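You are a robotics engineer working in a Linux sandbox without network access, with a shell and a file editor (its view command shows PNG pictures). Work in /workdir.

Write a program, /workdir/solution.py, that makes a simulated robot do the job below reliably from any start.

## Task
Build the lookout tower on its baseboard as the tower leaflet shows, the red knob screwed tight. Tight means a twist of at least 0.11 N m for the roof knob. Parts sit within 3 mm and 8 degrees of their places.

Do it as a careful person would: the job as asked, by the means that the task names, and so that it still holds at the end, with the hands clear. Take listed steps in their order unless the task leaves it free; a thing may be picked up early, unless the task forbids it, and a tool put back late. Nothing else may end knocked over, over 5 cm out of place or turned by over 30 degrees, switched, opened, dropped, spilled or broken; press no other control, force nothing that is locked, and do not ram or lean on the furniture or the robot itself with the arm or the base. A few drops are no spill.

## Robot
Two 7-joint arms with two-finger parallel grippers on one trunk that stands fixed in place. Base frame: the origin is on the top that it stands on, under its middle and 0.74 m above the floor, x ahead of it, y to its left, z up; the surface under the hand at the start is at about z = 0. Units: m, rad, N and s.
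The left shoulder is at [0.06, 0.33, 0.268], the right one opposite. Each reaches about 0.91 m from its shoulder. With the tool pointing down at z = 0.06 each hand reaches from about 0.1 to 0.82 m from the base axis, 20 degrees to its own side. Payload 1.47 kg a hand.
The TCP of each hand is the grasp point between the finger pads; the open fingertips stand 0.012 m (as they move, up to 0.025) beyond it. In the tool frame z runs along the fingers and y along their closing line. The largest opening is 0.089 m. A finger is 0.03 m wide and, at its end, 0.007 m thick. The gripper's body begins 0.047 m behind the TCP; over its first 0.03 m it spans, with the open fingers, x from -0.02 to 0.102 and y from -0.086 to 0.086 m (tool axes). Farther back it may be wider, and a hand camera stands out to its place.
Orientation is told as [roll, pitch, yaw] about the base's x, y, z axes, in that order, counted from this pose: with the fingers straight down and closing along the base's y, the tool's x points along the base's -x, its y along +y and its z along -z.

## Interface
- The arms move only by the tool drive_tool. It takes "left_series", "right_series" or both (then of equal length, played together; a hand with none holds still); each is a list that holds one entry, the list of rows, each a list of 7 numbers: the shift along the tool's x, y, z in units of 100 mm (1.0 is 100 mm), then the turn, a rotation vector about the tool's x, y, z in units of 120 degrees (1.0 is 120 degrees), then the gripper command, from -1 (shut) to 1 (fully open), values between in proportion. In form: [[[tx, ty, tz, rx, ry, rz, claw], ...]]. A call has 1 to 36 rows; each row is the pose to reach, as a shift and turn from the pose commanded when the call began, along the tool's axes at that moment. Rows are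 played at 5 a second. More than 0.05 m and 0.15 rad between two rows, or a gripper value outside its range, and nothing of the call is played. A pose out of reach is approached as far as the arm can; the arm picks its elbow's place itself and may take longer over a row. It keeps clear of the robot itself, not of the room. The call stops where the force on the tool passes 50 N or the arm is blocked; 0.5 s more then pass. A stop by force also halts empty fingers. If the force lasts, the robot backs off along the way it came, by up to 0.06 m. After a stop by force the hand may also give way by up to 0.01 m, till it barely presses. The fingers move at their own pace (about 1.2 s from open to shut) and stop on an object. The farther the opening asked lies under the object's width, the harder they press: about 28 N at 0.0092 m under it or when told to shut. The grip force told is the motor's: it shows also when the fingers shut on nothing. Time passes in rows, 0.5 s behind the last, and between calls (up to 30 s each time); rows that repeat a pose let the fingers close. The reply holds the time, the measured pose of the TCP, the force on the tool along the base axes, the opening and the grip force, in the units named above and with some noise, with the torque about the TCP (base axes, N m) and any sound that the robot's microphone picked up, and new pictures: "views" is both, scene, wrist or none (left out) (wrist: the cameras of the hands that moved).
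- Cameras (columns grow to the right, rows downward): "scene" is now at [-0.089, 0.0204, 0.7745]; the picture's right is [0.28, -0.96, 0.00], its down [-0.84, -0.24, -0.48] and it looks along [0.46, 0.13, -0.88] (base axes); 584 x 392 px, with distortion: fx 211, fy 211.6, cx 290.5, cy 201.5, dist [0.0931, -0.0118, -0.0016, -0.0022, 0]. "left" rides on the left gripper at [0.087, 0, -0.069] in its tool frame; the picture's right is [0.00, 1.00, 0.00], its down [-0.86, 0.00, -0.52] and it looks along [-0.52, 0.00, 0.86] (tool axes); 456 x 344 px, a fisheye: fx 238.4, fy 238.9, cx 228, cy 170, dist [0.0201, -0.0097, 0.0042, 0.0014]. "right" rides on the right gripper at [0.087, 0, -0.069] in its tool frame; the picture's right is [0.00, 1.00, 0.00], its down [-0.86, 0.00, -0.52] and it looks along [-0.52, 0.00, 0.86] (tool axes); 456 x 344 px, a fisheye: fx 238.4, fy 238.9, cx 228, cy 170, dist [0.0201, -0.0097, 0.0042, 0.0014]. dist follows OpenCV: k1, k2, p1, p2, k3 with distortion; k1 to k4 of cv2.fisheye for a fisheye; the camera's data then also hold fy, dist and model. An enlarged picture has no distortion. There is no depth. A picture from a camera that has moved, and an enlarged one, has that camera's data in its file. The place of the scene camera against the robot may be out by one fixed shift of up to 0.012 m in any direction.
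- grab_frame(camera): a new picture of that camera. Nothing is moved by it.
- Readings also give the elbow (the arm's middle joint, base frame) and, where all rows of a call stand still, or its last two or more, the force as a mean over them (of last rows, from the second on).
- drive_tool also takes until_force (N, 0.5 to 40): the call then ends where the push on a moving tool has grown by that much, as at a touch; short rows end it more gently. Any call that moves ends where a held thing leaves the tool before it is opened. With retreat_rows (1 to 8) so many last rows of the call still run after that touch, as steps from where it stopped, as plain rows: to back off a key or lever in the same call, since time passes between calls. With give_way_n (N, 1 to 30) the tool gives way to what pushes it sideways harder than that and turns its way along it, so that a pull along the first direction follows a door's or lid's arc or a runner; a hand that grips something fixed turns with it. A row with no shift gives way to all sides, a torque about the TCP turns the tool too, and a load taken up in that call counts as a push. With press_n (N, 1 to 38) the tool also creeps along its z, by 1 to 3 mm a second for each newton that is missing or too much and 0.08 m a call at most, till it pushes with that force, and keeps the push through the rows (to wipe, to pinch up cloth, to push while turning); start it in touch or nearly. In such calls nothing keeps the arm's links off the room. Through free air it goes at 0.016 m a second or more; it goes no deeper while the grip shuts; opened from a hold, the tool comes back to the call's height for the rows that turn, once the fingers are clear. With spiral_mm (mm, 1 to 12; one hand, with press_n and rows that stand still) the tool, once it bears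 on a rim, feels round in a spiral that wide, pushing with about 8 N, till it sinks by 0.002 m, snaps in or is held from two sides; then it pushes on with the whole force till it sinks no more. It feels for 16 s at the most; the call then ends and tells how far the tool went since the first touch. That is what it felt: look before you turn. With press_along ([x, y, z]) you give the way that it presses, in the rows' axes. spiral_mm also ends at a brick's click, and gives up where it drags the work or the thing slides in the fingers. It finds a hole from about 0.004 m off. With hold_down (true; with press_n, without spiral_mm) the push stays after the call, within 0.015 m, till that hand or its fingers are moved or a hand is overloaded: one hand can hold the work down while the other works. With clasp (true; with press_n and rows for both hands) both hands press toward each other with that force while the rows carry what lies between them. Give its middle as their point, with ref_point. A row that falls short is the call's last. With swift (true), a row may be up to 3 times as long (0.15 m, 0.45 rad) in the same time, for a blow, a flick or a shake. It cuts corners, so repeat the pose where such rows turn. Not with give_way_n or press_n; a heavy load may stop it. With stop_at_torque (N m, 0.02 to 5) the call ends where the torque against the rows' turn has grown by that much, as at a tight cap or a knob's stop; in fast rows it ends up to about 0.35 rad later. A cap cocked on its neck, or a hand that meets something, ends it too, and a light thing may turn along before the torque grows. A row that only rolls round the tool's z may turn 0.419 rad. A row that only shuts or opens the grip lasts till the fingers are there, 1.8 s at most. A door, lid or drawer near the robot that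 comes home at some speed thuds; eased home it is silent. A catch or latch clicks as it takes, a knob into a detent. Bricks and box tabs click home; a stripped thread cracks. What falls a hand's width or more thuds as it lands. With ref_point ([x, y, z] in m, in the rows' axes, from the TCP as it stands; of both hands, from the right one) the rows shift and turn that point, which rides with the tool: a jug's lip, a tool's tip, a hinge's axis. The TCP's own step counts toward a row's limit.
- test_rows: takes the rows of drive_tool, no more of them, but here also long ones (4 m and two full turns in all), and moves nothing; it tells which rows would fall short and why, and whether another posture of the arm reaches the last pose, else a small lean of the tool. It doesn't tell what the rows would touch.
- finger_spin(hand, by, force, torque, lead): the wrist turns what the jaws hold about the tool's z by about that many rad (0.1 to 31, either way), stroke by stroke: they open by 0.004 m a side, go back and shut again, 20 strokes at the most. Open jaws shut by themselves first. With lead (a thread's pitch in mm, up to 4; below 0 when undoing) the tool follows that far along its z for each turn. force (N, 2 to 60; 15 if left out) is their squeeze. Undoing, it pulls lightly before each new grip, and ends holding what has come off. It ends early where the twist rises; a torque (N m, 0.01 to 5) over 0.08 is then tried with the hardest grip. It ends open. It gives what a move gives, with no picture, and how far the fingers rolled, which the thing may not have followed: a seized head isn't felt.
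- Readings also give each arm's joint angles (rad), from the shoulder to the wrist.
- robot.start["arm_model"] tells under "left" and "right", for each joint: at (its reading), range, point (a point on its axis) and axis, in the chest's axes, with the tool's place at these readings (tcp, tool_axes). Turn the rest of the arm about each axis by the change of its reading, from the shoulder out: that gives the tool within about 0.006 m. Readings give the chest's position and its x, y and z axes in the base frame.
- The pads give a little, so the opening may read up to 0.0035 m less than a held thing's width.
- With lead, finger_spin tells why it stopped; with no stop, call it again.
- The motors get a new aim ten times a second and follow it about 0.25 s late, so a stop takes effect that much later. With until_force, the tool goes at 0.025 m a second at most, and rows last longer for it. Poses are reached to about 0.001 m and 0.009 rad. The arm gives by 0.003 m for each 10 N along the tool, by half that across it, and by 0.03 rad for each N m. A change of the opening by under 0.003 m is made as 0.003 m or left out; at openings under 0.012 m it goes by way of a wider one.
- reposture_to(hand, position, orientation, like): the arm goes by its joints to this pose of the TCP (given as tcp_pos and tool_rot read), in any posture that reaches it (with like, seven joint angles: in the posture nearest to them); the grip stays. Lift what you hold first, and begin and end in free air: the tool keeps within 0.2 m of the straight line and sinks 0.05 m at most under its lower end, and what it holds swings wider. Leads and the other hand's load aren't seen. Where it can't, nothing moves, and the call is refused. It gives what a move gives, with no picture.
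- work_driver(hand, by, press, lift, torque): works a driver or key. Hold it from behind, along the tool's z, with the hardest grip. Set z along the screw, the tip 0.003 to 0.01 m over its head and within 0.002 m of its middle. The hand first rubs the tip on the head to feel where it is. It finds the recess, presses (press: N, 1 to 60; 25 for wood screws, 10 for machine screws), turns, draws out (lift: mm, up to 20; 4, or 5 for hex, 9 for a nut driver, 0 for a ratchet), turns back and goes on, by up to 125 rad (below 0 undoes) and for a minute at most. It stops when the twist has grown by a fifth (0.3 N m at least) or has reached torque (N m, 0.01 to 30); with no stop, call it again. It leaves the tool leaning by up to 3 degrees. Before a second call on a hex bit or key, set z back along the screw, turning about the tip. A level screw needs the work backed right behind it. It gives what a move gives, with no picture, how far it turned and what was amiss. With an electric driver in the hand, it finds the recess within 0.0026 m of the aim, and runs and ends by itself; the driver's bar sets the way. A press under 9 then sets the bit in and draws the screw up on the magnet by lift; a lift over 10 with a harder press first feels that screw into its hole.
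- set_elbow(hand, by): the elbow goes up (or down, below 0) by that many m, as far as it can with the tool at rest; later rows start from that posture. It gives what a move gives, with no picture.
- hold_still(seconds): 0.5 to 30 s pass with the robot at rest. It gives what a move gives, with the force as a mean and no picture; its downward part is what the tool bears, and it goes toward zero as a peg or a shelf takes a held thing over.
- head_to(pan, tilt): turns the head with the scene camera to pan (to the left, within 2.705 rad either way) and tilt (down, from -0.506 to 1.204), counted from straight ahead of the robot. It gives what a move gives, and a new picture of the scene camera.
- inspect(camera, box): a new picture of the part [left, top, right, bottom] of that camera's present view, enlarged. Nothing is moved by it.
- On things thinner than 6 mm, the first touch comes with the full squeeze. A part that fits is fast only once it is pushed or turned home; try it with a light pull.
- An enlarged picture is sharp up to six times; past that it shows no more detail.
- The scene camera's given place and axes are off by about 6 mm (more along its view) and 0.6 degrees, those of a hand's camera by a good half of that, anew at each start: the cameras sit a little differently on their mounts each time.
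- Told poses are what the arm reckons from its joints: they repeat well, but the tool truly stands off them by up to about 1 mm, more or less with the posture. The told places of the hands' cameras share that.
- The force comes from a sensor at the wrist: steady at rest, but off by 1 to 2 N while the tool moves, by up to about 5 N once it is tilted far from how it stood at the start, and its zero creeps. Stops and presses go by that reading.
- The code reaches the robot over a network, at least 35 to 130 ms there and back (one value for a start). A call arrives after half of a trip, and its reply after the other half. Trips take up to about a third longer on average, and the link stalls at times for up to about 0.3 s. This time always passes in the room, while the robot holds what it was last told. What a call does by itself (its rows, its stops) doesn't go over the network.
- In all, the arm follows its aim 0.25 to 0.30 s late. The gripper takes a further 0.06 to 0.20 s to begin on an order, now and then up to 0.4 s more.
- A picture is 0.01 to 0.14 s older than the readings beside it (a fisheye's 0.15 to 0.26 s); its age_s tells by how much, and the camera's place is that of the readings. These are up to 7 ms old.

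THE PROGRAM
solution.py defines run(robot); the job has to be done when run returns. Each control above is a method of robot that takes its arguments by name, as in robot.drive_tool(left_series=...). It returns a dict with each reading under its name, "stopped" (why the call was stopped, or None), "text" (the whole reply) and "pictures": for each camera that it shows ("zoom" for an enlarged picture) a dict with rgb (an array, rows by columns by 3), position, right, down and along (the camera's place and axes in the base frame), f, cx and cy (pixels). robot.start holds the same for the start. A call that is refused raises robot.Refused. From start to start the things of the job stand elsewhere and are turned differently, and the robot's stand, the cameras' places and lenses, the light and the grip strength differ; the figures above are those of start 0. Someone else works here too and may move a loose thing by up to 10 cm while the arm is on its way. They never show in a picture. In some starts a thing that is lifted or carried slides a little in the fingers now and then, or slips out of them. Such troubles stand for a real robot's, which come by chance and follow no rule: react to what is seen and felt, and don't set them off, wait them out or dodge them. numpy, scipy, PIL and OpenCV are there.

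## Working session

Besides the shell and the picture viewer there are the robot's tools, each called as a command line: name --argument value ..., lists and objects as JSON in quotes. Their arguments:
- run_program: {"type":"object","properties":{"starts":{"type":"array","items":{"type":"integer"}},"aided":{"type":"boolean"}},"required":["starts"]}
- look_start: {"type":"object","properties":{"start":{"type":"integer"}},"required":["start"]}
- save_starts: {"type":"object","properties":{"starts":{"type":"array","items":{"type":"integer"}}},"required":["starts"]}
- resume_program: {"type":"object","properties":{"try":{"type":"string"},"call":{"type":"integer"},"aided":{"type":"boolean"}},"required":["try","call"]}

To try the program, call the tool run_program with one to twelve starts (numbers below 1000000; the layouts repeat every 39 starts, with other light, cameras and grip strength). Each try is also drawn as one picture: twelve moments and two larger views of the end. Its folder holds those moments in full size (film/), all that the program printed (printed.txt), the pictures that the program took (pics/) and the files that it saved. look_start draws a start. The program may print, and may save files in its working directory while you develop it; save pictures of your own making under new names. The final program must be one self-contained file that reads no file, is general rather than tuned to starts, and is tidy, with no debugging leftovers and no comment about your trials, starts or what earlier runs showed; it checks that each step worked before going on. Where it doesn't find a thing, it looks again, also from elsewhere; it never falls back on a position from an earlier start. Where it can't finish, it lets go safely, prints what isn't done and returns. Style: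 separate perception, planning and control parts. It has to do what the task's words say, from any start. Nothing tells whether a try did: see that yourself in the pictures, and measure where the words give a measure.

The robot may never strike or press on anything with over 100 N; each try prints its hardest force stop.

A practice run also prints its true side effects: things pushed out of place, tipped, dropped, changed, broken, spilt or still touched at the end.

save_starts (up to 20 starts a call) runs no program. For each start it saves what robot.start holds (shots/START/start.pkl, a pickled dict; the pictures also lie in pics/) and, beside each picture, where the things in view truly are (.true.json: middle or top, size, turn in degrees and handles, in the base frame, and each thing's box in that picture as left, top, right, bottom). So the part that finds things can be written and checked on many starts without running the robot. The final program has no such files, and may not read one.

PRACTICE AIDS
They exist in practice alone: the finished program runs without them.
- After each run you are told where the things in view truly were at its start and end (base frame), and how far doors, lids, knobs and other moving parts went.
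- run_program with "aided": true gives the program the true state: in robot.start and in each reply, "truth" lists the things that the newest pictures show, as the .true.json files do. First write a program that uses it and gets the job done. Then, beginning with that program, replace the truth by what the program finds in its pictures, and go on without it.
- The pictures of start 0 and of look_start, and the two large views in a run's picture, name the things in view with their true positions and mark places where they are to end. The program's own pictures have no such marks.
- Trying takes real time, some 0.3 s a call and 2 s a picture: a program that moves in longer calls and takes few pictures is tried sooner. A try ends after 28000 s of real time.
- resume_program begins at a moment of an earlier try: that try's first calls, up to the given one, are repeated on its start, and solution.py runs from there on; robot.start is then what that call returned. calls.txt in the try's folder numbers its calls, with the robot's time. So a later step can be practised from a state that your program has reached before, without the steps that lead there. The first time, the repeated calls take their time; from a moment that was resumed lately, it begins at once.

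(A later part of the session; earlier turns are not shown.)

```bash
cd /workdir/dev; cat p00_head.py p10_shape.py p15_parts.py
```

```text
"""Builds the toy lookout tower: legs, brace frame, platform, room, roof, knob, ladder.

The file has five parts: geometry helpers, models of the parts, perception, planning, control,
and at the end the job itself, step by step.
"""
import collections
import copy
import functools
import heapq
import itertools

import cv2
import numpy as np
from scipy import ndimage
from scipy.spatial.transform import Rotation


# ======================================================================================
# Geometry
# ======================================================================================

MM = 0.001
EX, EY, EZ = np.eye(3)
TOOL_DOWN = np.diag([-1.0, 1.0, -1.0])


def unit(v):
    v = np.asarray(v, float)
    return v / np.maximum(np.linalg.norm(v, axis=-1, keepdims=True), 1e-12)


def wrap(angle, period=2 * np.pi):
    return (angle + period / 2) % period - period / 2


def turn(vector):
    """Rotation matrix of a rotation vector."""
    return cv2.Rodrigues(np.asarray(vector, float).reshape(3, 1))[0]


def turn_vector(matrix):
    return Rotation.from_matrix(matrix[:3, :3]).as_rotvec()


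def turn_onto(a, b):
    """The smallest rotation that takes direction a to direction b."""
    a, b = unit(a), unit(b)
    axis = np.cross(a, b)
    if np.linalg.norm(axis) < 1e-9:
        return np.eye(3) if a @ b > 0 else turn(np.pi * unit(np.cross(a, [0.6, 0.48, 0.64])))
    return turn(unit(axis) * np.arctan2(np.linalg.norm(axis), a @ b))


def pose(position=(0, 0, 0), axes=None):
    matrix = np.eye(4)
    matrix[:3, 3] = position
    if axes is not None:
        matrix[:3, :3] = axes
    return matrix


def yawed(position, yaw):
    return pose(position, turn(EZ * yaw))


def inverse(matrix):
    return pose(-matrix[:3, :3].T @ matrix[:3, 3], matrix[:3, :3].T)


def apply(matrix, points):
    return np.asarray(points, float) @ matrix[:3, :3].T + matrix[:3, 3]


def shifted(matrix, shift):
    return pose(matrix[:3, 3] + shift, matrix[:3, :3])


def yaw_of(matrix):
    """Turn about the vertical, whatever the tilt."""
    level = turn_onto(matrix[:3, 2], EZ) @ matrix[:3, :3]
    return np.arctan2(level[1, 0], level[0, 0])


def angle_between(a, b):
    return float(np.arccos(np.clip(unit(a) @ unit(b), -1, 1)))


def tilt_of(matrix):
    return angle_between(matrix[:3, 2], EZ)


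def heading(angle):
    return np.array([np.cos(angle), np.sin(angle), 0.0])


def blend(a, b, share):
    """The pose that share of the way from a to b."""
    rotation = a[:3, :3] @ turn(turn_vector(a[:3, :3].T @ b[:3, :3]) * share)
    return pose(a[:3, 3] + (b[:3, 3] - a[:3, 3]) * share, rotation)


def apart(a, b):
    """Distance and angle between two poses."""
    return (float(np.linalg.norm(a[:3, 3] - b[:3, 3])),
            float(np.linalg.norm(turn_vector(a[:3, :3].T @ b[:3, :3]))))


# ======================================================================================
# Models of the parts, the arms and the table
# ======================================================================================

class Shape:
    """A rigid thing as convex solids and the edges that a camera sees on it.

    The builders take millimetres; everything stored is in metres.
    """

    def __init__(self, spacing=3.0):
        self.spacing = spacing
        self.solids = []
        self.pieces = []
        self.points = np.zeros((0, 3))
        self.tangents = np.zeros((0, 3))
        self.round_points = np.zeros((0, 3))
        self.round_axes = np.zeros((0, 3))
        self.round_sizes = np.zeros((0, 2))

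    def _shares(self, length):
        count = max(1, int(round(length / self.spacing)))
        return (np.arange(count) + 0.5) / count

    def _add_edge(self, points, tangents):
        self.points = np.vstack([self.points, points * MM])
        self.tangents = np.vstack([self.tangents, np.broadcast_to(tangents, points.shape)])

    def _add_round(self, centres, axis, radii, slopes):
        sizes = np.column_stack([np.broadcast_to(values, len(centres)) for values in (radii * MM, slopes)])
        self.round_points = np.vstack([self.round_points, centres * MM])
        self.round_axes = np.vstack([self.round_axes, np.broadcast_to(axis, centres.shape)])
        self.round_sizes = np.vstack([self.round_sizes, sizes])

    def _add_solid(self, low, high):
        """The convex solid between two matching polygons."""
        after = np.roll(low, -1, axis=0)
        normals = unit(np.cross(after - low, high - low))
        cap = unit(np.cross(low[1] - low[0], low[2] - low[1]))
        normals = np.vstack([normals, -cap, cap])
        offsets = np.einsum('ij,ij->i', normals, np.vstack([low, low[0], high[0]])) * MM
        self.solids.append((normals, offsets))
        self.pieces.append(np.vstack([low, high]) * MM)

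    def line(self, a, b):
        a, b = np.asarray(a, float), np.asarray(b, float)
        self._add_edge(a + np.outer(self._shares(np.linalg.norm(b - a)), b - a), unit(b - a))
        return self

    def outline(self, corners):
        for a, b in zip(corners, np.roll(corners, -1, axis=0)):
            self.line(a, b)
        return self

    def circle(self, centre, radius, axis=EZ):
        count = max(12, int(2 * np.pi * radius / self.spacing * 1.5))
        angles = np.arange(count) * 2 * np.pi / count
        frame = turn_onto(EZ, axis)
        out = np.stack([np.cos(angles), np.sin(angles), 0 * angles], 1) @ frame.T
        self._add_edge(np.asarray(centre) + radius * out, np.cross(axis, out))
        return self

    @staticmethod
    def rectangle(half, z, centre=(0, 0)):
        signs = np.array([[-1, -1], [1, -1], [1, 1], [-1, 1]])
        return np.column_stack([signs * np.asarray(half) + centre, np.full(4, float(z))])

    def block(self, half, z0, z1, centre=(0, 0), top_half=None, edges='low high side'):
        low = self.rectangle(half, z0, centre)
        high = self.rectangle(half if top_half is None else top_half, z1, centre)
        self._add_solid(low, high)
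        if 'low' in edges:
            self.outline(low)
        if 'high' in edges:
            self.outline(high)
        if 'side' in edges:
            for a, b in zip(low, high):
                self.line(a, b)
        return self

    def rod(self, a, b, radius, end_radius=None, edges='low high side'):
        a, b = np.asarray(a, float), np.asarray(b, float)
        end_radius = radius if end_radius is None else end_radius
        axis, length = unit(b - a), np.linalg.norm(b - a)
        angles = np.arange(12) * np.pi / 6
        out = np.stack([np.cos(angles), np.sin(angles), 0 * angles], 1) @ turn_onto(EZ, axis).T
        self._add_solid(a + radius * out, b + end_radius * out)
        if 'low' in edges:
            self.circle(a, radius, axis)
        if 'high' in edges:
            self.circle(b, end_radius, axis)
        if 'side' in edges:
            shares = self._shares(length)
            self._add_round(a + np.outer(shares, b - a), axis, radius + (end_radius - radius) * shares, (end_radius - radius) / length)
        return self

    def turned(self, profile):
        """A body turned about z from pairs of height and radius; its rounded bulges show only in outline."""
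        slants = [np.arctan2(r1 - r0, z1 - z0) for (z0, r0), (z1, r1) in itertools.pairwise(profile)]
        for (z0, r0), (z1, r1) in itertools.pairwise(profile):
            self.rod((0, 0, z0), (0, 0, z1), r0, r1, edges='side')
        for (z, radius), below, above in zip(profile[1:], slants, slants[1:]):
            slopes = np.tan(np.arange(above, below, 0.05))
            self._add_round(np.tile(z * EZ, (len(slopes), 1)), EZ, radius, slopes)
        return self

    def add(self, other, place):
        """Takes over another shape that stands at place (in metres) in this one."""
        rotation = place[:3, :3]
        for normals, offsets in other.solids:
            self.solids.append((normals @ rotation.T, offsets + normals @ rotation.T @ place[:3, 3]))
        self.pieces += [apply(place, piece) for piece in other.pieces]
        self.points = np.vstack([self.points, apply(place, other.points)])
        self.tangents = np.vstack([self.tangents, other.tangents @ rotation.T])
        self.round_points = np.vstack([self.round_points, apply(place, other.round_points)])
        self.round_axes = np.vstack([self.round_axes, other.round_axes @ rotation.T])
        self.round_sizes = np.vstack([self.round_sizes, other.round_sizes])
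        return self

    def corners(self):
        return np.vstack(self.pieces)

    def bounds(self):
        return np.array([self.corners.min(0), self.corners.max(0)])

    @property
    def middle(self):
        return self.bounds.mean(0)

    @property
    def radius(self):
        return float(np.linalg.norm(self.corners - self.middle, axis=1).max())

    def skin(self):
        """Points about 6 mm apart on the edges and round faces."""
        rings = [self.round_points + self.round_sizes[:, :1] * unit(np.cross(self.round_axes, direction))
                 for direction in unit([[1, 0.1, 0.2], [0.1, 1, 0.2], [-1, -0.1, -0.2], [-0.1, -1, -0.2]])]
        points = np.vstack([self.corners, self.points, *rings])
        return points[np.unique(np.round(points / (6 * MM)), axis=0, return_index=True)[1]]

    def _contours(self, eye):
        """Where the round pieces end as seen from eye."""
        axes, (radii, slopes) = self.round_axes, self.round_sizes.T
        to_eye = eye - self.round_points
        along = np.einsum('ij,ij->i', to_eye, axes)
        across = to_eye - along[:, None] * axes
        cosine = (radii + slopes * along) / np.maximum(np.linalg.norm(across, axis=1), 1e-9)
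        real = np.abs(cosine) < 0.98
        front = unit(across) * cosine[:, None]
        side = np.cross(axes, unit(across)) * np.sqrt(np.maximum(1 - cosine ** 2, 0))[:, None]
        outs = (front + side, front - side)
        points = [(self.round_points + radii[:, None] * out)[real] for out in outs]
        tangents = [unit(axes + slopes[:, None] * out)[real] for out in outs]
        return np.vstack(points), np.vstack(tangents)

    def hides(self, eye, points, margin=-0.15 * MM):
        """Which of the points lie behind or inside the solids as seen from eye."""
        hidden = np.zeros(len(points), bool)
        rays = points - eye
        for normals, offsets in self.solids:
            room = offsets + margin - normals @ eye
            rate = rays @ normals.T
            rate[np.abs(rate) < 1e-12] = 1e-12
            reach = room / rate
            enter = np.where(rate < 0, reach, 0).max(1)
            leave = np.where(rate > 0, reach, 1).min(1)
            hidden |= np.maximum(enter, 0) < np.minimum(leave, 1)
        return hidden

    def edges_from(self, eye):
        """Points and tangents of the edges that can be seen from eye."""
        points, tangents = self._contours(eye)
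        points, tangents = np.vstack([self.points, points]), np.vstack([self.tangents, tangents])
        seen = ~self.hides(eye, points)
        seen &= np.linalg.norm(np.cross(unit(points - eye), tangents), axis=1) > 0.12
        return points[seen], tangents[seen]

    def aspects(self):
        """Directions all round, and for each a fixed number of edge points and tangents seen from there."""
        ranks = np.arange(120)
        heights = 1 - (2 * ranks + 1) / len(ranks)
        directions = np.array([np.sqrt(1 - z * z) * heading(2.39996 * k) + z * EZ for k, z in zip(ranks, heights)])
        points, tangents = np.zeros((2, len(ranks), 44, 3))
        for k, direction in enumerate(directions):
            seen, along = self.edges_from(self.middle + 0.4 * direction)
            if len(seen):
                chosen = np.linspace(0, len(seen) - 1, points.shape[1]).astype(int)
                points[k], tangents[k] = seen[chosen] - self.middle, along[chosen]
        return directions, points, tangents

    def distance(self, points):
        """A lower bound of each point's distance from the solids."""
        return np.min([(points @ normals.T - offsets).max(1) for normals, offsets in self.solids], 0)


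QUADRANTS = ((-1, -1), (1, -1), (1, 1), (-1, 1))
LEG_SPREAD = 36
TOWER_AXIS = 15
BOARD_TOP = 21.5
LEG_SHOULDER = 50
LEG_TOP = 104.5
FRAME_LEVEL = 69
DECK = 12
ROOM_HEIGHT = 44
ROOF_HEIGHT = 36
SCREW_TOP = 104.5
PARTS_BOARD_TOP = 9
MAX_OPENING = 0.089
CAMERA_IN_TOOL = np.array([0.087, 0.0, -0.069])


def fingertip(width):
    """How far the fingertips stand beyond the TCP; the fingers swing forward as they shut."""
    return np.sqrt(0.055 ** 2 - (width / 2 - 0.009) ** 2) - 0.030


def finger_knee(width):
    """Where the finger's linkage stands out farthest, sideways and along the tool, in mm."""
    return np.interp(width, [0.014, 0.04, 0.089], [51, 61, 79]), np.interp(width, [0.014, 0.04, 0.089], [-44, -51, -70])


@functools.lru_cache(maxsize=None)
def gripper_balls(width_mm):
    """Centres and radii of balls that fill the gripper at that opening, in the tool's frame."""
    half, tip = width_mm / 2, fingertip(width_mm * MM) / MM
    knee = np.array([0, *finger_knee(width_mm * MM)])
    root = np.array([0, half + 10, tip - 45])
    finger = [(x, half + 3.5, tip - back, 3.5) for x in (-11.5, -4, 4, 11.5) for back in (3.5, 10, 17, 24, 31, 38)]
    finger += [(x, half + y, tip - 0.5, 0.5) for x in (-14.5, -7, 0, 7, 14.5) for y in (0.5, 6.5)]
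    finger += [(x, half + 9.5, tip - back, 5) for x in (-7, 0, 7) for back in (12, 20, 28, 36)]
    finger += [(*(root + (knee - root) * share), 10) for share in (0, 0.25, 0.5, 0.75, 1)]
    finger += [(x, half + 6, tip - 48, 7) for x in (-9, 9)] + [(0, (knee[1] + 50) / 2, (knee[2] - 85) / 2, 11)]
    body = [(x, y, -53, 6) for x in (-14, 0, 14) for y in (-39, -26, -13, 0, 13, 26, 39)]
    body += [(0, y, -74, 27) for y in (-27, 0, 27)] + [(0, y, -102, 32) for y in (-22, 22)]
    body += [(0, y, -135, 38) for y in (-15, 15)] + [(88, 0, -80, 21), (58, 0, -102, 12)]
    balls = np.array(finger + [(x, -y, z, r) for x, y, z, r in finger] + body) * MM
    return balls[:, :3], balls[:, 3]


@functools.lru_cache(maxsize=None)
def gripper_shape(width_mm):
    """What of the gripper its own camera can see."""
    half, tip = width_mm / 2, fingertip(width_mm * MM) / MM
    knee_y, knee_z = finger_knee(width_mm * MM)
    shape = Shape().block((27, 55), -90, -45, edges='')
    for side in (-1, 1):
        shape.block((15.5, 3.5), tip - 45, tip, (0, side * (half + 3.5)), edges='')
        shape.block((13, 7), tip - 50, tip - 7, (0, side * (half + 7.5)), edges='')
        shape.rod((0, side * (half + 12), tip - 48), (0, side * knee_y, knee_z), 17, edges='')
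        shape.rod((0, side * (half + 8), tip - 50), (0, side * 20, -76), 16, edges='')
    return shape


class Grasp:
    """The tool's pose in a part's frame, and the opening at which the pads touch."""

    def __init__(self, centre, width, lean=0.0, depth=18.0, aside=0.0, swing=0.0, cost=0.0, fits=False):
        axes = turn(EZ * np.radians(swing)) @ turn(EY * np.radians(lean)) @ TOOL_DOWN
        self.width = width * MM
        self.centre = np.asarray(centre, float) * MM
        self.tool = pose(self.centre + axes @ [-aside * MM, 0, depth * MM - fingertip(self.width)], axes)
        self.cost = cost
        self.fits = fits

    def as_held(self, in_tool):
        """The same grasp with the part at that pose in the tool's frame."""
        grasp = copy.copy(self)
        grasp.tool = inverse(in_tool)
        return grasp


class Part:
    """A kind of part: its shape, its colour, how often it repeats about its axis, how to hold it.

    Grasps with `fits` are good for putting the part on the tower; the others only for turning it over.
    `rests` are the tilts in degrees at which it can lie on a flat top. `stances` are groups of
    (tilt, twist) in which it is looked for, the likelier groups first.
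    """

    def __init__(self, name, shape, colour, symmetry, grasps=(), rests=(0,), leans=(), twists=()):
        self.name, self.shape, self.colour, self.symmetry = name, shape, colour, symmetry
        self.grasps, self.rests = sorted(grasps, key=lambda grasp: grasp.cost), rests
        self.round = symmetry == 0
        self.stances = [[(tilt, 0) for tilt in rests], [(tilt, 0) for tilt in leans], list(twists)]
        if shape.radius < 0.03:
            self.stances = [sum(self.stances, [])]

    def attitudes(self, stance, tolerance):
        """Rotations all round in one stance, so close that the nearest puts no point farther off than tolerance."""
        tilted = turn(EX * np.radians(stance[0])) @ turn(EZ * np.radians(stance[1]))
        reach = np.linalg.norm(((self.shape.corners - self.shape.middle) @ tilted.T)[:, :2], axis=1).max()
        period = 2 * np.pi if stance[0] % 180 else 2 * np.pi / (self.symmetry or 1e9)
        return np.array([turn(EZ * yaw) @ tilted for yaw in np.arange(0, period, min(2 * tolerance / reach, 0.26))])

    def mismatch(self, a, b):
        """How far the part's points lie apart between two poses, whichever like side is turned where."""
        if self.round:
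            ends = self.shape.bounds * EZ
            return float(np.linalg.norm(apply(a, ends) - apply(b, ends), axis=1).max())
        corners = self.shape.corners
        return float(min(np.linalg.norm(apply(a @ same, corners) - apply(b, corners), axis=1).max() for same in self.turns))

    @property
    def turns(self):
        count = self.symmetry or 24
        return np.array([yawed((0, 0, 0), 2 * np.pi * k / count) for k in range(count)])

    def resting(self, spot, yaw, tilt):
        """Its pose with its middle over spot and its lowest point at spot's height."""
        axes = turn(EZ * yaw) @ turn(EX * np.radians(tilt))
        middle = axes @ self.shape.middle
        return pose(np.asarray(spot) - [middle[0], middle[1], (self.shape.corners @ axes.T)[:, 2].min()], axes)


def make_baseboard():
    shape = Shape().block((74.45, 84.42), 0, 20, edges='high').block((74, 84), 20, BOARD_TOP - 0.3, top_half=(72, 82), edges='')
    for a, b in QUADRANTS:
        x, y = a * LEG_SPREAD, TOWER_AXIS + b * LEG_SPREAD
        shape.rod((x, y, BOARD_TOP), (x, y, 35.1), 3.85, edges='high side')
    for x in (-13, 13):
        shape.rod((x, -52.9, BOARD_TOP), (x, -52.9, 31.1), 3.7, edges='high side')
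    return Part('baseboard', shape, 'grey', 1)


def make_leg():
    shape = Shape(2.5).rod((0, 0, 0), (0, 0, LEG_SHOULDER), 10)
    shape.rod((0, 0, LEG_SHOULDER), (0, 0, LEG_TOP), 7, edges='high side')
    shape.rod((0, 0, LEG_TOP), (0, 0, 114.5), 4, edges='high side')
    grasps = [Grasp((0, 0, 80), 14, lean, cost=cost, fits=True) for lean, cost in ((0, 0), (-15, 0.4), (15, 0.5), (-30, 1), (30, 1.4))]
    grasps += [Grasp((0, 0, 80), 14, lean, depth) for lean in (45, 60, 75, 90, -45) for depth in (3, 6, 14)]
    grasps += [Grasp((0, 0, 30), 20, lean, depth, cost=0.3) for lean in (60, 75, 90, 105, -75, -90) for depth in (4, 7)]
    return Part('leg', shape, 'brown', 0, grasps, (0, 90), (*range(8, 90, 8), 98))


def make_frame():
    shape = Shape()
    for k in range(4):
        shape.add(Shape().block((49, 12), 0, 10, (0, 37), edges=''), yawed((0, 0, 0), k * np.pi / 2))
    for half in (49, 25):
        low, high = Shape.rectangle((half, half), 0), Shape.rectangle((half, half), 10)
        shape.outline(low).outline(high)
    for a, b in QUADRANTS:
        shape.circle((a * LEG_SPREAD, b * LEG_SPREAD, 10), 7.6)
    grasps = [Grasp((0, 37, 5), 24, 0, depth, swing=swing, cost=cost, fits=True)
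              for swing in (0, 180) for depth, cost in ((3.5, 0), (2.5, 0.3))]
    return Part('brace frame', shape, 'rust', 4, grasps, (0,), range(8, 50, 8))


def make_platform():
    shape = Shape().block((55, 55), 0, DECK).block((5.76, 5.76), DECK, 91.5)
    shape.rod((0, 0, 91.5), (0, 0, 101), 4.6, edges='side').rod((0, 0, 101), (0, 0, SCREW_TOP), 4.6, 3.05, edges='high side')
    for a, b in QUADRANTS:
        shape.circle((a * LEG_SPREAD, b * LEG_SPREAD, DECK), 4.55)
    grasps = [Grasp((0, 0, 60), 11.5, lean, cost=abs(lean) / 30, fits=True) for lean in (0, 15, 30, -15)]
    grasps += [Grasp((0, 0, 70), 11.5, lean, depth) for lean in (45, 60, 75, -45) for depth in (6, 14)]
    return Part('platform', shape, 'orange', 4, grasps, (0, 116), (5, 10, 16, 22, 30, 110, 122))


def make_room():
    shape = Shape().block((28, 28), 0, ROOM_HEIGHT)
    shape.outline(Shape.rectangle((6.45, 6.45), ROOM_HEIGHT)).outline(Shape.rectangle((6.45, 6.45), 0))
    for k, side in itertools.product(range(4), (-1, 1)):
        window = np.array([[28, side * y, z] for y, z in ((3.3, 22), (20.8, 22), (20.8, 37), (3.3, 37))])
        shape.outline(window @ turn(EZ * k * np.pi / 2).T)
    grasps = [Grasp((0, 0, 36), 56, 0, 7, fits=True)]
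    grasps += [Grasp((0, 0, 30), 56, lean, 10, cost=lean / 30, fits=True) for lean in (30, 45)]
    grasps += [Grasp((0, 0, 22), 56, lean, 4) for lean in (45, 60, 75, 105, 120, 135, -30, -120, -150)]
    return Part('lookout room', shape, 'grey', 4, grasps, (0, 90, 180), (12, 24, 78, 102, 168))


def make_roof():
    shape = Shape().block((42, 42), 0, 4, edges='low high').block((42, 42), 4, 22.2, top_half=(14, 14), edges='side')
    shape.block((14, 14), 22.2, ROOF_HEIGHT).outline(Shape.rectangle((6.33, 6.33), ROOF_HEIGHT))
    grasps = [Grasp((0, 0, 30), 28, 0, 6.5, fits=True), Grasp((0, 0, 31), 28, 15, 3.5, cost=0.7, fits=True)]
    return Part('roof', shape, 'green', 4, grasps, (0,), (10, 20, 30, 131, 180))


def make_knob():
    shape = Shape(1.5).turned(((0, 10), (15, 10), (19, 13), (27, 13), (33, 6)))
    shape.circle((0, 0, 0), 10).circle((0, 0, 0), 4.9).circle((0, 0, 33), 6)
    grasps = [Grasp((0, 0, 23), 26, 0, 13, fits=True)]
    grasps += [Grasp((0, 0, 23), 26, lean, depth, aside, cost=(9 - depth) / 8 + abs(aside) / 30)
               for lean in (0, 15, 30, 40, 50, 60, 70, 80, 90, 105, 120, 135, 150, -30, -80, -105, -120, -135)
               for depth in (9, 7.5, 6, 4.5) for aside in (-6, -3, 0, 3, 6)]
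    return Part('knob', shape, 'red', 0, grasps, (0, 81, 180), (20, 40, 60, 100, 120, 140, 160))


def make_ladder():
    shape = Shape().block((24.9, 9), 0, 15.9)
    for x in (-17, 17):
        shape.block((2.9, 4.6), 15.9, 135.5, (x, 0), edges='high side')
    for z in np.arange(6) * 18.95 + 32.7:
        shape.rod((-14.1, 0, z), (14.1, 0, z), 2.45, edges='side')
    grasps = [Grasp((0, 0, height), 40, lean, depth, aside, 90, cost, True) for lean, height, depth, aside, cost in (
        (0, 122, 10, -7, 0.3), (15, 130, 10, 0, 0.1), (-15, 130, 10, 0, 0.1), (30, 128, 9, 0, 0.0), (-30, 128, 9, 0, 0.2),
        (45, 127, 8, 0, 0.1), (60, 125, 7, 0, 0.3), (75, 100, 4.5, 0, 0.4), (90, 100, 8, 0, 0.5))]
    grasps += [Grasp((0, 0, height), 40, lean, depth, aside, 90, (12 - depth) / 20 + abs(aside) / 40 + (height < 90) / 5)
               for lean in range(-90, 91, 15) for height in (105, 70)
               for depth, aside in ((12, 0), (6, 0), (4, 0), (3, 10), (3, -10))]
    grasps += [Grasp((0, 0, 8), 50, lean, 3, swing=90, cost=0.6) for lean in (60, 75, 90, 105, -75, -90)]
    grasps += [Grasp((17, 0, height), 9, lean, 9, cost=0.6) for lean in (0, 30, 45, 60, 75, 90, -30, -45, -60) for height in (110, 75)]
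    return Part('ladder', shape, 'pine', 2, grasps, (0, 92), (*range(6, 90, 6), 98),
                itertools.product((8, 16, 24, 34, 46, 60, 75, 92), range(30, 180, 30)))


def make_boards():
    plain = Shape(8).block((130, 140), 0, PARTS_BOARD_TOP, edges='high')
    trestle = Shape(8).add(plain, np.eye(4))
    for x in (-75, -25):
        trestle.block((4, 60), PARTS_BOARD_TOP, 17, (x, 50), edges='')
    for x, y, top in [(x, -90, 24) for x in (-93, -31, 31, 93)] + [(x, 45.5, 20) for x in (65, 91)]:
        trestle.rod((x, y, PARTS_BOARD_TOP), (x, y, top), 4, edges='')
    return Part('lookout board', plain, 'wood', 2), Part('trestle board', trestle, 'wood', 1)


def make_leaflet():
    shape = Shape(8).block((96.5, 210), 0, 265, top_half=(2, 210), edges='')
    shape.outline(np.array([[-96.5, -210, 1], [-96.5, 210, 1], [-2, 210, 265], [-2, -210, 265]]))
    return Part('leaflet', shape, 'grey', 1)


BASEBOARD, LEG, FRAME, PLATFORM = make_baseboard(), make_leg(), make_frame(), make_platform()
ROOM, ROOF, KNOB, LADDER = make_room(), make_roof(), make_knob(), make_ladder()
LOOKOUT_BOARD, TRESTLE_BOARD = make_boards()
LEAFLET = make_leaflet()
```

```bash
cd /workdir/dev; cat p16_arm.py p17_world.py p18_tower.py p20_view.py
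```

```text
class Arm:
    """Kinematics of one arm, for many postures at once."""

    REST = np.array([0.0, -0.4, 0.0, 2.2, 0.0, 1.25, 0.0])
    LIMIT_MARGIN = np.array([0.3, 0.3, 0.3, 0.12, 0.3, 0.3, 0.22])

    def __init__(self, model, chest):
        self.readings = np.array(model['at'])
        self.low, self.high = np.array(model['range']).T
        self.points = apply(chest, model['point'])
        self.axes = unit(np.array(model['axis']) @ chest[:3, :3].T)
        axes = Rotation.from_matrix(np.array(model['tool_axes']).T).as_matrix()
        self.tool = chest @ pose(model['tcp'], axes)
        self.shoulder = self.points[0]
        self.crosses = np.array([np.cross(np.eye(3), axis) for axis in self.axes])

    def forward(self, joints):
        """Tool poses, joint points and joint axes."""
        change = np.atleast_2d(joints) - self.readings
        count = len(change)
        rotation, shift = np.tile(np.eye(3), (count, 1, 1)), np.zeros((count, 3))
        points, axes = np.zeros((count, 7, 3)), np.zeros((count, 7, 3))
        for k, cross in enumerate(self.crosses):
            points[:, k] = rotation @ self.points[k] + shift
            axes[:, k] = rotation @ self.axes[k]
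            angle = change[:, k, None, None]
            rotation = rotation @ (np.eye(3) + np.sin(angle) * cross + (1 - np.cos(angle)) * (cross @ cross))
            shift = points[:, k] - rotation @ self.points[k]
        tools = np.tile(np.eye(4), (count, 1, 1))
        tools[:, :3, :3] = rotation @ self.tool[:3, :3]
        tools[:, :3, 3] = rotation @ self.tool[:3, 3] + shift
        return tools, points, axes

    def seeds(self, targets, swivel):
        joints = np.tile(self.REST, (len(targets), 1))
        joints[:, 2] = swivel
        tools, _, _ = self.forward(joints)
        bearings = [np.arctan2(*(t[:, :3, 3] - 0.25 * t[:, :3, 2] - self.shoulder)[:, 1::-1].T)
                    for t in (targets, tools)]
        joints[:, 0] = wrap(bearings[0] - bearings[1]) * np.sign(self.axes[0, 2])
        return joints

    def solve(self, targets, swivel=0.0, seeds=None):
        """Joints for the targets with the third joint held, and which of them are within reach."""
        targets = np.asarray(targets).reshape(-1, 4, 4)
        joints = self.seeds(targets, swivel) if seeds is None else np.tile(seeds, (len(targets), 1)).astype(float)
        moving = [0, 1, 3, 4, 5]
        for _ in range(40):
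            tools, points, axes = self.forward(joints)
            miss = np.hstack([targets[:, :3, 3] - tools[:, :3, 3],
                              0.3 * np.cross(tools[:, :3, 2], targets[:, :3, 2])])
            if np.abs(miss).max() < 2e-5:
                break
            sideways = axes - np.einsum('nkj,nj->nk', axes, tools[:, :3, 2])[..., None] * tools[:, None, :3, 2]
            rates = np.concatenate([np.cross(axes, tools[:, None, :3, 3] - points), 0.3 * sideways], 2)[:, moving]
            step = np.linalg.solve(rates @ rates.transpose(0, 2, 1) + 2e-4 * np.eye(5), rates @ miss[..., None])[..., 0]
            joints[:, moving] += step / np.maximum(np.abs(step).max(1, keepdims=True) / 0.35, 1)
        now, wanted = tools[:, :3, 0], targets[:, :3, 0]
        roll = np.arctan2(np.einsum('nj,nj->n', np.cross(now, wanted), axes[:, 6]), np.einsum('nj,nj->n', now, wanted))
        joints[:, 6] = wrap(joints[:, 6] + roll) if seeds is None else joints[:, 6] + roll
        reached = (np.abs(miss).max(1) < 5e-4) & (np.einsum('nj,nj->n', tools[:, :3, 2], targets[:, :3, 2]) > 0)
        reached &= np.all((joints > self.low + self.LIMIT_MARGIN) & (joints < self.high - self.LIMIT_MARGIN), 1)
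        return joints, reached

    def balls(self, joints):
        """Centres of balls along the links from the upper arm to the wrist, and their radii."""
        tools, points, axes = self.forward(joints)
        wrist, forearm = points[:, 4], axes[:, 4]
        bend = wrist + forearm * np.einsum('nj,nj->n', points[:, 3] - wrist, forearm)[:, None]
        flange = tools[:, :3, 3] - 0.16 * tools[:, :3, 2]
        knuckle = tools[:, :3, 3] - 0.25 * tools[:, :3, 2]
        centres = [(points[:, 1] + points[:, 2]) / 2, points[:, 2], points[:, 3], bend,
                   0.7 * bend + 0.3 * wrist, 0.45 * bend + 0.55 * wrist, 0.2 * bend + 0.8 * wrist,
                   wrist, knuckle, (knuckle + flange) / 2, flange]
        return np.stack(centres, 1), np.array([90, 80, 110, 85, 65, 60, 65, 75, 60, 48, 45]) * MM

    def strain(self, joints):
        """A cost for postures near the joints' ends, with a straight or a twisted wrist, or stretched out."""
        room = np.minimum(joints - self.low, self.high - joints) - self.LIMIT_MARGIN
        return (2 * np.maximum(0.25 - room, 0).sum(1) + 2 * np.maximum(0.5 - np.abs(joints[:, 5]), 0)
                + 0.3 * np.maximum(np.abs(joints[:, 4]) - 1.2, 0) + 2 * np.maximum(0.8 - joints[:, 3], 0))

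    @staticmethod
    def travel(a, b):
        return np.linalg.norm((np.asarray(b) - a) * [1, 1, 1, 1, 0.6, 0.6, 0.35], axis=-1)


SIDES = ('left', 'right')
FAR = 0.06
AIR = 0.022


class Thing:
    """A part, board or leaflet, and where it is believed to be."""

    def __init__(self, part, place, margin=0.0):
        self.part, self.place, self.margin = part, place, margin
        self.examined = False

    @property
    def middle(self):
        return apply(self.place, self.part.shape.middle)

    @property
    def cover(self):
        return self.part.shape, self.place, self.margin + 1.0 * MM

    def gaps(self, centres, radii):
        """How far each ball stays off this thing, up to FAR."""
        local = apply(inverse(self.place), centres)
        low, high = self.part.shape.bounds
        rough = np.linalg.norm(np.maximum(np.maximum(low - local, local - high), 0), axis=-1) - radii - self.margin
        gaps = np.full(rough.shape, FAR)
        near = rough < FAR
        if near.any():
            exact = self.part.shape.distance(local[near]) - np.broadcast_to(radii, near.shape)[near] - self.margin
            gaps[near] = np.minimum(np.where(rough[near] > 0.5 * AIR, np.maximum(exact, rough[near]), exact), FAR)
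        return gaps


class World:
    """The room, the things on the table and the two arms."""

    BACK_WALL = 0.70
    BENCH_TOP = 0.22
    TALLEST = 0.16

    def __init__(self, start, table_sides):
        chest = pose(start['chest position'], np.array(start['chest axes']).T)
        self.arms = {side: Arm(start['arm_model'][side], chest) for side in SIDES}
        self.bench, self.wall = table_sides
        self.leaflets = [Thing(LEAFLET, pose((0.575, self.wall - back, 0)), 0.012) for back in (0.37, 0.78)]
        self.boards, self.parts = [], []
        self.tower = None
        self.wall_doubt = 0.03

    @property
    def things(self):
        return self.leaflets + self.boards + self.parts

    @property
    def loose(self):
        return [thing for thing in self.parts if thing not in self.tower.things]

    def level_at(self, points):
        """The height of the table, board or baseboard under these points."""
        points = np.asarray(points, float) * [1, 1, 0]
        level = np.zeros(points.shape[:-1])
        tops = [(board, PARTS_BOARD_TOP) for board in self.boards] + ([(self.tower.baseboard, BOARD_TOP)] if self.tower else [])
        for board, top in tops:
            inside = board.part.shape.distance(apply(inverse(board.place), points.reshape(-1, 3)) + EZ * 4 * MM) < 0
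            level[inside.reshape(level.shape)] = top * MM
        return level

    def floor_gaps(self, centres, radii):
        """How far each ball stays off the table and the boards."""
        gaps = np.minimum(centres[..., 2] - radii, FAR)
        for board in self.boards:
            gaps = np.minimum(gaps, board.gaps(centres, radii))
        return gaps

    def room_gaps(self, centres, radii):
        """How far each ball stays off the walls, the bench and the head's pole."""
        x, y, z = np.moveaxis(centres, -1, 0)
        bench = np.maximum(y - self.bench - 0.03, z - self.BENCH_TOP)
        return np.minimum.reduce([self.wall - self.wall_doubt - y, self.BACK_WALL - x, bench, np.hypot(x, y) - 0.065]) - radii

    def column_gaps(self, centres, radii, sides=SIDES):
        gaps = np.full(centres.shape[:-1], FAR)
        for side in sides:
            shoulder = self.arms[side].shoulder
            column = np.maximum(np.linalg.norm(centres[..., :2] - shoulder[:2], axis=-1) - 0.066, centres[..., 2] - shoulder[2])
            gaps = np.minimum(gaps, np.minimum(column, np.linalg.norm(centres - shoulder, axis=-1) - 0.095) - radii)
        return gaps

    def thing_gaps(self, centres, radii, skip=()):
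        gaps = np.full(centres.shape[:-1], FAR)
        for thing in self.leaflets + self.parts:
            if thing not in skip:
                gaps = np.minimum(gaps, thing.gaps(centres, radii))
        return gaps

    def covers(self, point, skip=()):
        """The things that may hide something near the point."""
        return [thing.cover for thing in self.leaflets + self.parts
                if thing not in skip and thing.part is not BASEBOARD
                and np.linalg.norm(thing.middle - point) < thing.part.shape.radius + 0.25]

    def blocked_share(self, eye, target, aim=None):
        """How much of the thing aimed at, or else of the target, is hidden from eye."""
        points = target[None] if aim is None else apply(aim.place, aim.part.shape.skin[::8])
        hidden = (self.column_gaps(eye + np.linspace(0, 1, 12)[:, None] * (target - eye), 0.0) < 0).any() | np.zeros(len(points), bool)
        for shape, place, _ in self.covers(target, [aim]) if aim else ():
            hidden |= shape.hides(apply(inverse(place), eye), apply(inverse(place), points))
        return hidden.mean()

    def gaps(self, centres, radii, skip=()):
        """How far each row of balls stays off the floor, the room, the arms' columns and the things."""
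        return np.stack([self.floor_gaps(centres, radii), self.room_gaps(centres, radii),
                         self.column_gaps(centres, radii), self.thing_gaps(centres, radii, skip)], -1).min(-2)


def links_shape(arm, joints):
    """The column and the first links of an arm, as far as they stand in a camera's way."""
    stations = np.vstack([arm.shoulder * [1, 1, 0], arm.shoulder, arm.balls(joints)[0][0, [1, 3, 7]]]) / MM
    shape = Shape()
    for a, b, radius in zip(stations, stations[1:], (66, 70, 70, 50)):
        shape.rod(a, b + 40 * unit(b - a), radius, edges='')
    return shape


class Step:
    """One part to fit: its seat on the baseboard, how far it slides on, and how much of that is screwed (in mm)."""

    def __init__(self, label, part, seat, slide, thread=0.0):
        self.label, self.part = label, part
        self.seat, self.slide, self.thread = pose(np.array(seat) * MM), slide * MM, thread * MM


DECK_LEVEL = BOARD_TOP + LEG_TOP
STEPS = [Step(f'leg {k + 1}', LEG, (a * LEG_SPREAD, TOWER_AXIS + b * LEG_SPREAD, BOARD_TOP), 14) for k, (a, b) in enumerate(QUADRANTS)]
STEPS += [Step('brace frame', FRAME, (0, TOWER_AXIS, FRAME_LEVEL), 67.5), Step('platform', PLATFORM, (0, TOWER_AXIS, DECK_LEVEL), 10.5)]
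STEPS += [Step(part.name, part, (0, TOWER_AXIS, DECK_LEVEL + height), SCREW_TOP - height, thread) for part, height, thread in
          ((ROOM, DECK, 0), (ROOF, DECK + ROOM_HEIGHT, 0), (KNOB, DECK + ROOM_HEIGHT + ROOF_HEIGHT, 8.5))]
STEPS += [Step('ladder', LADDER, (0, -52.9, BOARD_TOP), 10)]


class Tower:
    """The baseboard and what is built on it so far."""

    def __init__(self, baseboard):
        self.baseboard = baseboard
        self.built = {}

    @property
    def place(self):
        return self.baseboard.place

    @property
    def things(self):
        return [self.baseboard, *self.built.values()]

    @property
    def steps_left(self):
        return [step for step in STEPS if step not in self.built]

    @property
    def shape(self):
        shape = Shape()
        for thing in self.things:
            shape.add(thing.part.shape, inverse(self.place) @ thing.place)
        return shape

    def move_to(self, place):
        change = place @ inverse(self.place)
        for thing in self.things:
            thing.place = change @ thing.place

    def seat(self, step):
        return self.place @ step.seat

# ======================================================================================
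# Perception
# ======================================================================================

# Bounds of View.tint, counted from the tint of the table as the same camera sees it.
COLOURS = {
    'table': ((-0.12, -0.20, -4), (0.08, 0.25, 3)),
    'grey': ((0.09, 0.06, -1.2), (0.30, 0.36, 3)),
    'wood': ((0.19, -0.20, -1.2), (0.44, 0.11, 3)),
    'pine': ((0.19, -0.55, -3), (0.62, 0.10, 3)),
    'brown': ((0.38, -0.28, -4), (0.88, 0.25, -0.1)),
    'rust': ((0.68, -0.60, -3), (1.20, -0.12, 3)),
    'orange': ((0.32, -0.80, -3), (0.72, -0.26, 3)),
    'green': ((-1.2, -0.80, -4), (-0.10, 0.15, 3)),
    'red': ((0.85, -0.12, -3), (2.50, 0.45, 3)),
}


class Camera:
    """What is learnt about one camera while the program runs."""

    def __init__(self):
        self.mount = np.eye(4)
        self.table_tint = None


class View:
    """One picture with its camera's data, and the known things that stand in its way."""

    def __init__(self, picture, device, covers=()):
        self.rgb = picture['rgb']
        axes = np.column_stack([picture['right'], picture['down'], picture['along']])
        self.told = pose(picture['position'], Rotation.from_matrix(axes).as_matrix())
        self.focal = np.array([picture['f'], picture.get('fy', picture['f'])])
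        self.centre = np.array([picture['cx'], picture['cy']], float)
        self.model, self.dist = picture.get('model'), picture.get('dist')
        self.device = device
        self.covers = list(covers)

    @property
    def camera(self):
        return self.told @ self.device.mount

    @property
    def eye(self):
        return self.camera[:3, 3]

    def smooth(self):
        return cv2.GaussianBlur(self.rgb.astype(np.float32), (0, 0), 0.7)

    def tint(self):
        """Per pixel: red and blue against green as logarithms, and the logarithm of the brightness."""
        logs = np.log(cv2.GaussianBlur(self.rgb.astype(np.float32), (0, 0), 1.2) + 3)
        return np.dstack([logs[..., 0] - logs[..., 1], logs[..., 2] - logs[..., 1], logs.mean(2)])

    def project(self, points):
        local = apply(inverse(self.camera), points)
        flat, depth = local[..., :2], local[..., 2:]
        if self.model == 'fisheye':
            radius = np.maximum(np.linalg.norm(flat, axis=-1, keepdims=True), 1e-12)
            angle = np.arctan2(radius, depth)
            flat = flat / radius * angle * np.polyval([*self.dist[::-1], 1], angle ** 2)
        else:
            flat = flat / np.maximum(depth, 1e-4)
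        if self.model == 'radial':
            k1, k2, p1, p2, k3 = self.dist
            square = np.minimum((flat ** 2).sum(-1, keepdims=True), 4.0)
            x, y = flat[..., :1], flat[..., 1:]
            skew = np.concatenate([2 * p1 * x * y + p2 * (square + 2 * x * x),
                                   p1 * (square + 2 * y * y) + 2 * p2 * x * y], -1)
            flat = flat * np.polyval([k3, k2, k1, 1], square) + np.clip(skew, -0.05, 0.05)
        return flat * self.focal + self.centre

    def rays(self, pixels):
        """Directions of sight through these pixels, in the base frame."""
        flat = ((np.asarray(pixels, float) - self.centre) / self.focal).reshape(-1, 1, 2)
        if self.model == 'fisheye':
            flat = cv2.fisheye.undistortPoints(flat, np.eye(3), np.asarray(self.dist, float))
        elif self.model == 'radial':
            flat = cv2.undistortPoints(flat, np.eye(3), np.asarray(self.dist, float))
        flat = flat.reshape(-1, 2)
        return unit(np.column_stack([flat, np.ones(len(flat))])) @ self.camera[:3, :3].T

    def on_level(self, pixels, height):
        rays = self.rays(pixels)
        return self.eye + rays * ((height - self.eye[2]) / np.minimum(rays[:, 2], -1e-3))[:, None]

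    def inside(self, pixels, border=3):
        height, width = self.rgb.shape[:2]
        return ((pixels[..., 0] >= border) & (pixels[..., 0] <= width - 1 - border)
                & (pixels[..., 1] >= border) & (pixels[..., 1] <= height - 1 - border))

    def open_to(self, points, covers=()):
        """Which points no known thing (such as the hand's own fingers) hides."""
        free = np.ones(len(points), bool)
        for shape, place, margin in [*self.covers, *covers]:
            back = inverse(place)
            free &= ~shape.hides(apply(back, self.eye), apply(back, points), margin)
        return free

    def sample(self, pixels, image=None):
        image = self.smooth if image is None else image
        flat = pixels.reshape(-1, 2).astype(np.float32)
        padded = np.zeros((-(-len(flat) // 1024) * 1024 or 1024, 2), np.float32)
        padded[:len(flat)] = flat
        values = cv2.remap(image, padded.reshape(-1, 1024, 2), None, cv2.INTER_LINEAR,
                           borderMode=cv2.BORDER_REPLICATE)
        return values.reshape(len(padded), -1)[:len(flat)].reshape(pixels.shape[:-1] + image.shape[2:])

    def silhouette(self, shape, place):
        """The pixels that a shape takes up."""
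        mask = np.zeros(self.rgb.shape[:2], np.uint8)
        for piece in shape.pieces:
            local = apply(inverse(self.camera) @ place, piece)
            ahead = local[:, 2] > 0.01
            front, back = local[ahead][:, None], local[~ahead][None]
            cut = front + (back - front) * ((front[..., 2:] - 0.01) / (front[..., 2:] - back[..., 2:]))
            points = np.vstack([local[ahead], cut.reshape(-1, 3)])
            if len(points):
                pixels = np.clip(self.project(apply(self.camera, points)), -30000, 30000)
                cv2.fillConvexPoly(mask, cv2.convexHull(np.round(pixels).astype(np.int32)), 1)
        return mask > 0

    def masked(self, covers):
        """The pixels that the robot and the given things take up."""
        mask = np.zeros(self.rgb.shape[:2], bool)
        for shape, place, _ in [*self.covers, *covers]:
            mask |= self.silhouette(shape, place)
        return ndimage.binary_dilation(mask, iterations=2)

    def shows(self, colour):
        """The pixels of that colour."""
        low, high = COLOURS[colour]
        tint = self.tint - self.device.table_tint
        return np.all((tint >= low) & (tint <= high), axis=2)

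    def edges(self):
        """Per pixel: how clearly an edge runs through it, and the direction across that edge."""
        dx, dy = (cv2.Sobel(self.smooth, cv2.CV_32F, *order, scale=0.25) for order in ((1, 0), (0, 1)))
        xx, yy, xy = (cv2.GaussianBlur((a * b).sum(2), (0, 0), 0.6) for a, b in ((dx, dx), (dy, dy), (dx, dy)))
        angle = 0.5 * np.arctan2(2 * xy, xx - yy)
        contrast = np.sqrt(np.hypot(xx - yy, 2 * xy)) / (np.linalg.norm(self.smooth, axis=2) + 60)
        grid = np.dstack(np.meshgrid(*map(np.arange, contrast.shape[::-1]))).astype(np.float32)
        across = np.dstack([np.cos(angle), np.sin(angle)])
        crest = np.all([contrast >= cv2.remap(contrast, grid + k * across, None, cv2.INTER_LINEAR) for k in (-1, 1)], 0)
        return np.sqrt(np.clip((contrast - 0.03) / 0.12, 0, 1)) * crest, angle

    def scale_at(self, point):
        """Pixels a metre at that point."""
        return self.focal[0] / np.linalg.norm(point - self.eye)


class EdgeSearch:
    """The steps of colour that one view shows across a shape's expected edges."""

    PEAKS = 4

    def __init__(self, view, shape, place, reach, covers=()):
        self.view, self.camera = view, view.camera
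        points, tangents = shape.edges_from(apply(inverse(place), view.eye))
        world = apply(place, points)
        pixels = view.project(world)
        usable = view.inside(pixels) & view.open_to(world, covers)
        self.share = usable.mean() if len(usable) else 0.0
        self.points, self.world, pixels = points[usable], world[usable], pixels[usable]
        motion = np.stack([view.project(self.world + 1e-4 * axis) - pixels for axis in np.eye(3)], 2) / 1e-4
        along = unit(np.einsum('nij,nj->ni', motion, tangents[usable] @ place[:3, :3].T))
        normals = along[:, ::-1] * [1, -1]
        self.slopes = np.einsum('ni,nij->nj', normals, motion)
        self.scale = view.scale_at(apply(place, shape.middle))
        span = int(np.clip(reach * self.scale, 3, 45)) + 2
        offsets = np.arange(-span, span + 1.0)
        across = pixels[:, None] + offsets[:, None] * normals[:, None]
        profile = sum(view.sample(across + k * along[:, None]) for k in (-1.5, 0, 1.5)) / 3
        step = np.linalg.norm(profile[:, 2:] - profile[:, :-2], axis=2)
        before, middle, after = step[:, :-2], step[:, 1:-1], step[:, 2:]
        contrast = middle / (np.linalg.norm(profile[:, 2:-2], axis=2) + 60)
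        contrast[(middle < before) | (middle <= after)] = 0
        exact = offsets[2:-2] + 0.5 * (before - after) / np.minimum(before - 2 * middle + after, -1e-6)
        best = np.argsort(-contrast, axis=1)[:, :self.PEAKS]
        self.offsets = np.take_along_axis(exact, best, 1)
        self.strengths = np.clip((np.take_along_axis(contrast, best, 1) - 0.02) / 0.12, 0, 1)

    def misses(self, place, blur):
        """For each edge point: how many pixels its step of colour lies off, and how much to trust that."""
        seen_as = self.camera @ inverse(self.view.camera) @ place
        travel = np.einsum('ij,ij->i', apply(seen_as, self.points) - self.world, self.slopes)
        misses = self.offsets - travel[:, None]
        trust = self.strengths * np.exp(-0.5 * (misses / max(blur * self.scale, 0.8)) ** 2)
        best = trust.argmax(1)[:, None]
        return np.take_along_axis(misses, best, 1)[:, 0], np.take_along_axis(trust, best, 1)[:, 0]

    def rates(self, place, centre):
        """How each point's pixel follows a shift of the shape and a turn about centre."""
        return np.hstack([self.slopes, np.cross(apply(place, self.points) - centre, self.slopes)])

    def noise(self, blur):
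        return max(2.0, blur * self.scale)


def nudged(place, step, centre):
    rotation = turn(step[3:])
    return pose(centre + step[:3] - rotation @ centre, rotation) @ place


def spread(shift_mm, turn_deg):
    """How far a pose may be off: three shifts and three turns."""
    return np.concatenate([np.broadcast_to(shift_mm, 3) * MM, np.radians(np.broadcast_to(turn_deg, 3))])


COARSE = tuple(np.array([3, 2, 1.3, 0.8, 0.5]) * MM)
FINE = tuple(np.array([1.2, 0.7, 0.4, 0.25]) * MM)
FREE = spread(10, 10)


def fit(shape, place, views, blurs=COARSE, doubt=FREE, axes=np.eye(3), covers=(), pivot=None):
    """Moves the shape until its edges lie on those in the views. `doubt` is in the given axes."""
    start, pivot = place, shape.middle if pivot is None else pivot
    to_axes = np.kron(np.eye(2), axes.T) / doubt[:, None]
    stiffness = to_axes.T @ to_axes
    for blur in blurs:
        searches = [EdgeSearch(view, shape, place, 2.5 * blur, covers) for view in views]
        for _ in range(4):
            centre = apply(place, pivot)
            drift = np.concatenate([centre - apply(start, pivot), turn_vector(place @ inverse(start))])
            matrix, pull = stiffness.copy(), -stiffness @ drift
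            for search in searches:
                misses, trust = search.misses(place, blur)
                rates = search.rates(place, centre)
                weighted = rates.T * trust / search.noise(blur) ** 2
                matrix += weighted @ rates
                pull += weighted @ misses
            place = nudged(place, np.linalg.solve(matrix, pull), centre)
    return place


def in_sight(shape, place, views, covers=()):
    """Whether the views hold enough of the shape to tell if it is there."""
    return sum(EdgeSearch(view, shape, place, 0.0, covers).share for view in views) > 0.25


def support(shape, place, views, covers=(), blur=0.6 * MM):
    """The share of the shape's visible edges that the views bear out."""
    searches = [EdgeSearch(view, shape, place, 3 * blur, covers) for view in views]
    if sum(search.share for search in searches) < 0.15:
        return 0.0
    return float(np.concatenate([np.sqrt(search.misses(place, blur)[1]) for search in searches]).mean())


def calibrate(device, shape, place, views, blurs=COARSE + FINE[2:]):
    """Finds how a hand's camera truly sits, together with the pose of a shape that lies flat on the table."""
    stiffness = np.concatenate([spread((20, 20, 0.5), (0.15, 0.15, 10)), spread(5, 0.5)]) ** -2.0
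    for blur in blurs:
        searches = [EdgeSearch(view, shape, place, 2.5 * blur) for view in views]
        for _ in range(4):
            drift = np.concatenate([[0, 0, place[2, 3]], turn_vector(turn_onto(EZ, place[:3, 2])),
                                    device.mount[:3, 3], turn_vector(device.mount)])
            matrix, pull = np.diag(stiffness), -stiffness * drift
            for search in searches:
                misses, trust = search.misses(place, blur)
                camera = search.view.camera
                own = -search.rates(place, camera[:3, 3]) @ np.kron(np.eye(2), camera[:3, :3])
                rates = np.hstack([search.rates(place, place[:3, 3]), own])
                weighted = rates.T * trust / search.noise(blur) ** 2
                matrix += weighted @ rates
                pull += weighted @ misses
            step = np.linalg.solve(matrix, pull)
            place = nudged(place, step[:6], place[:3, 3])
            device.mount = device.mount @ pose(step[6:9], turn(step[9:]))
    return place
```

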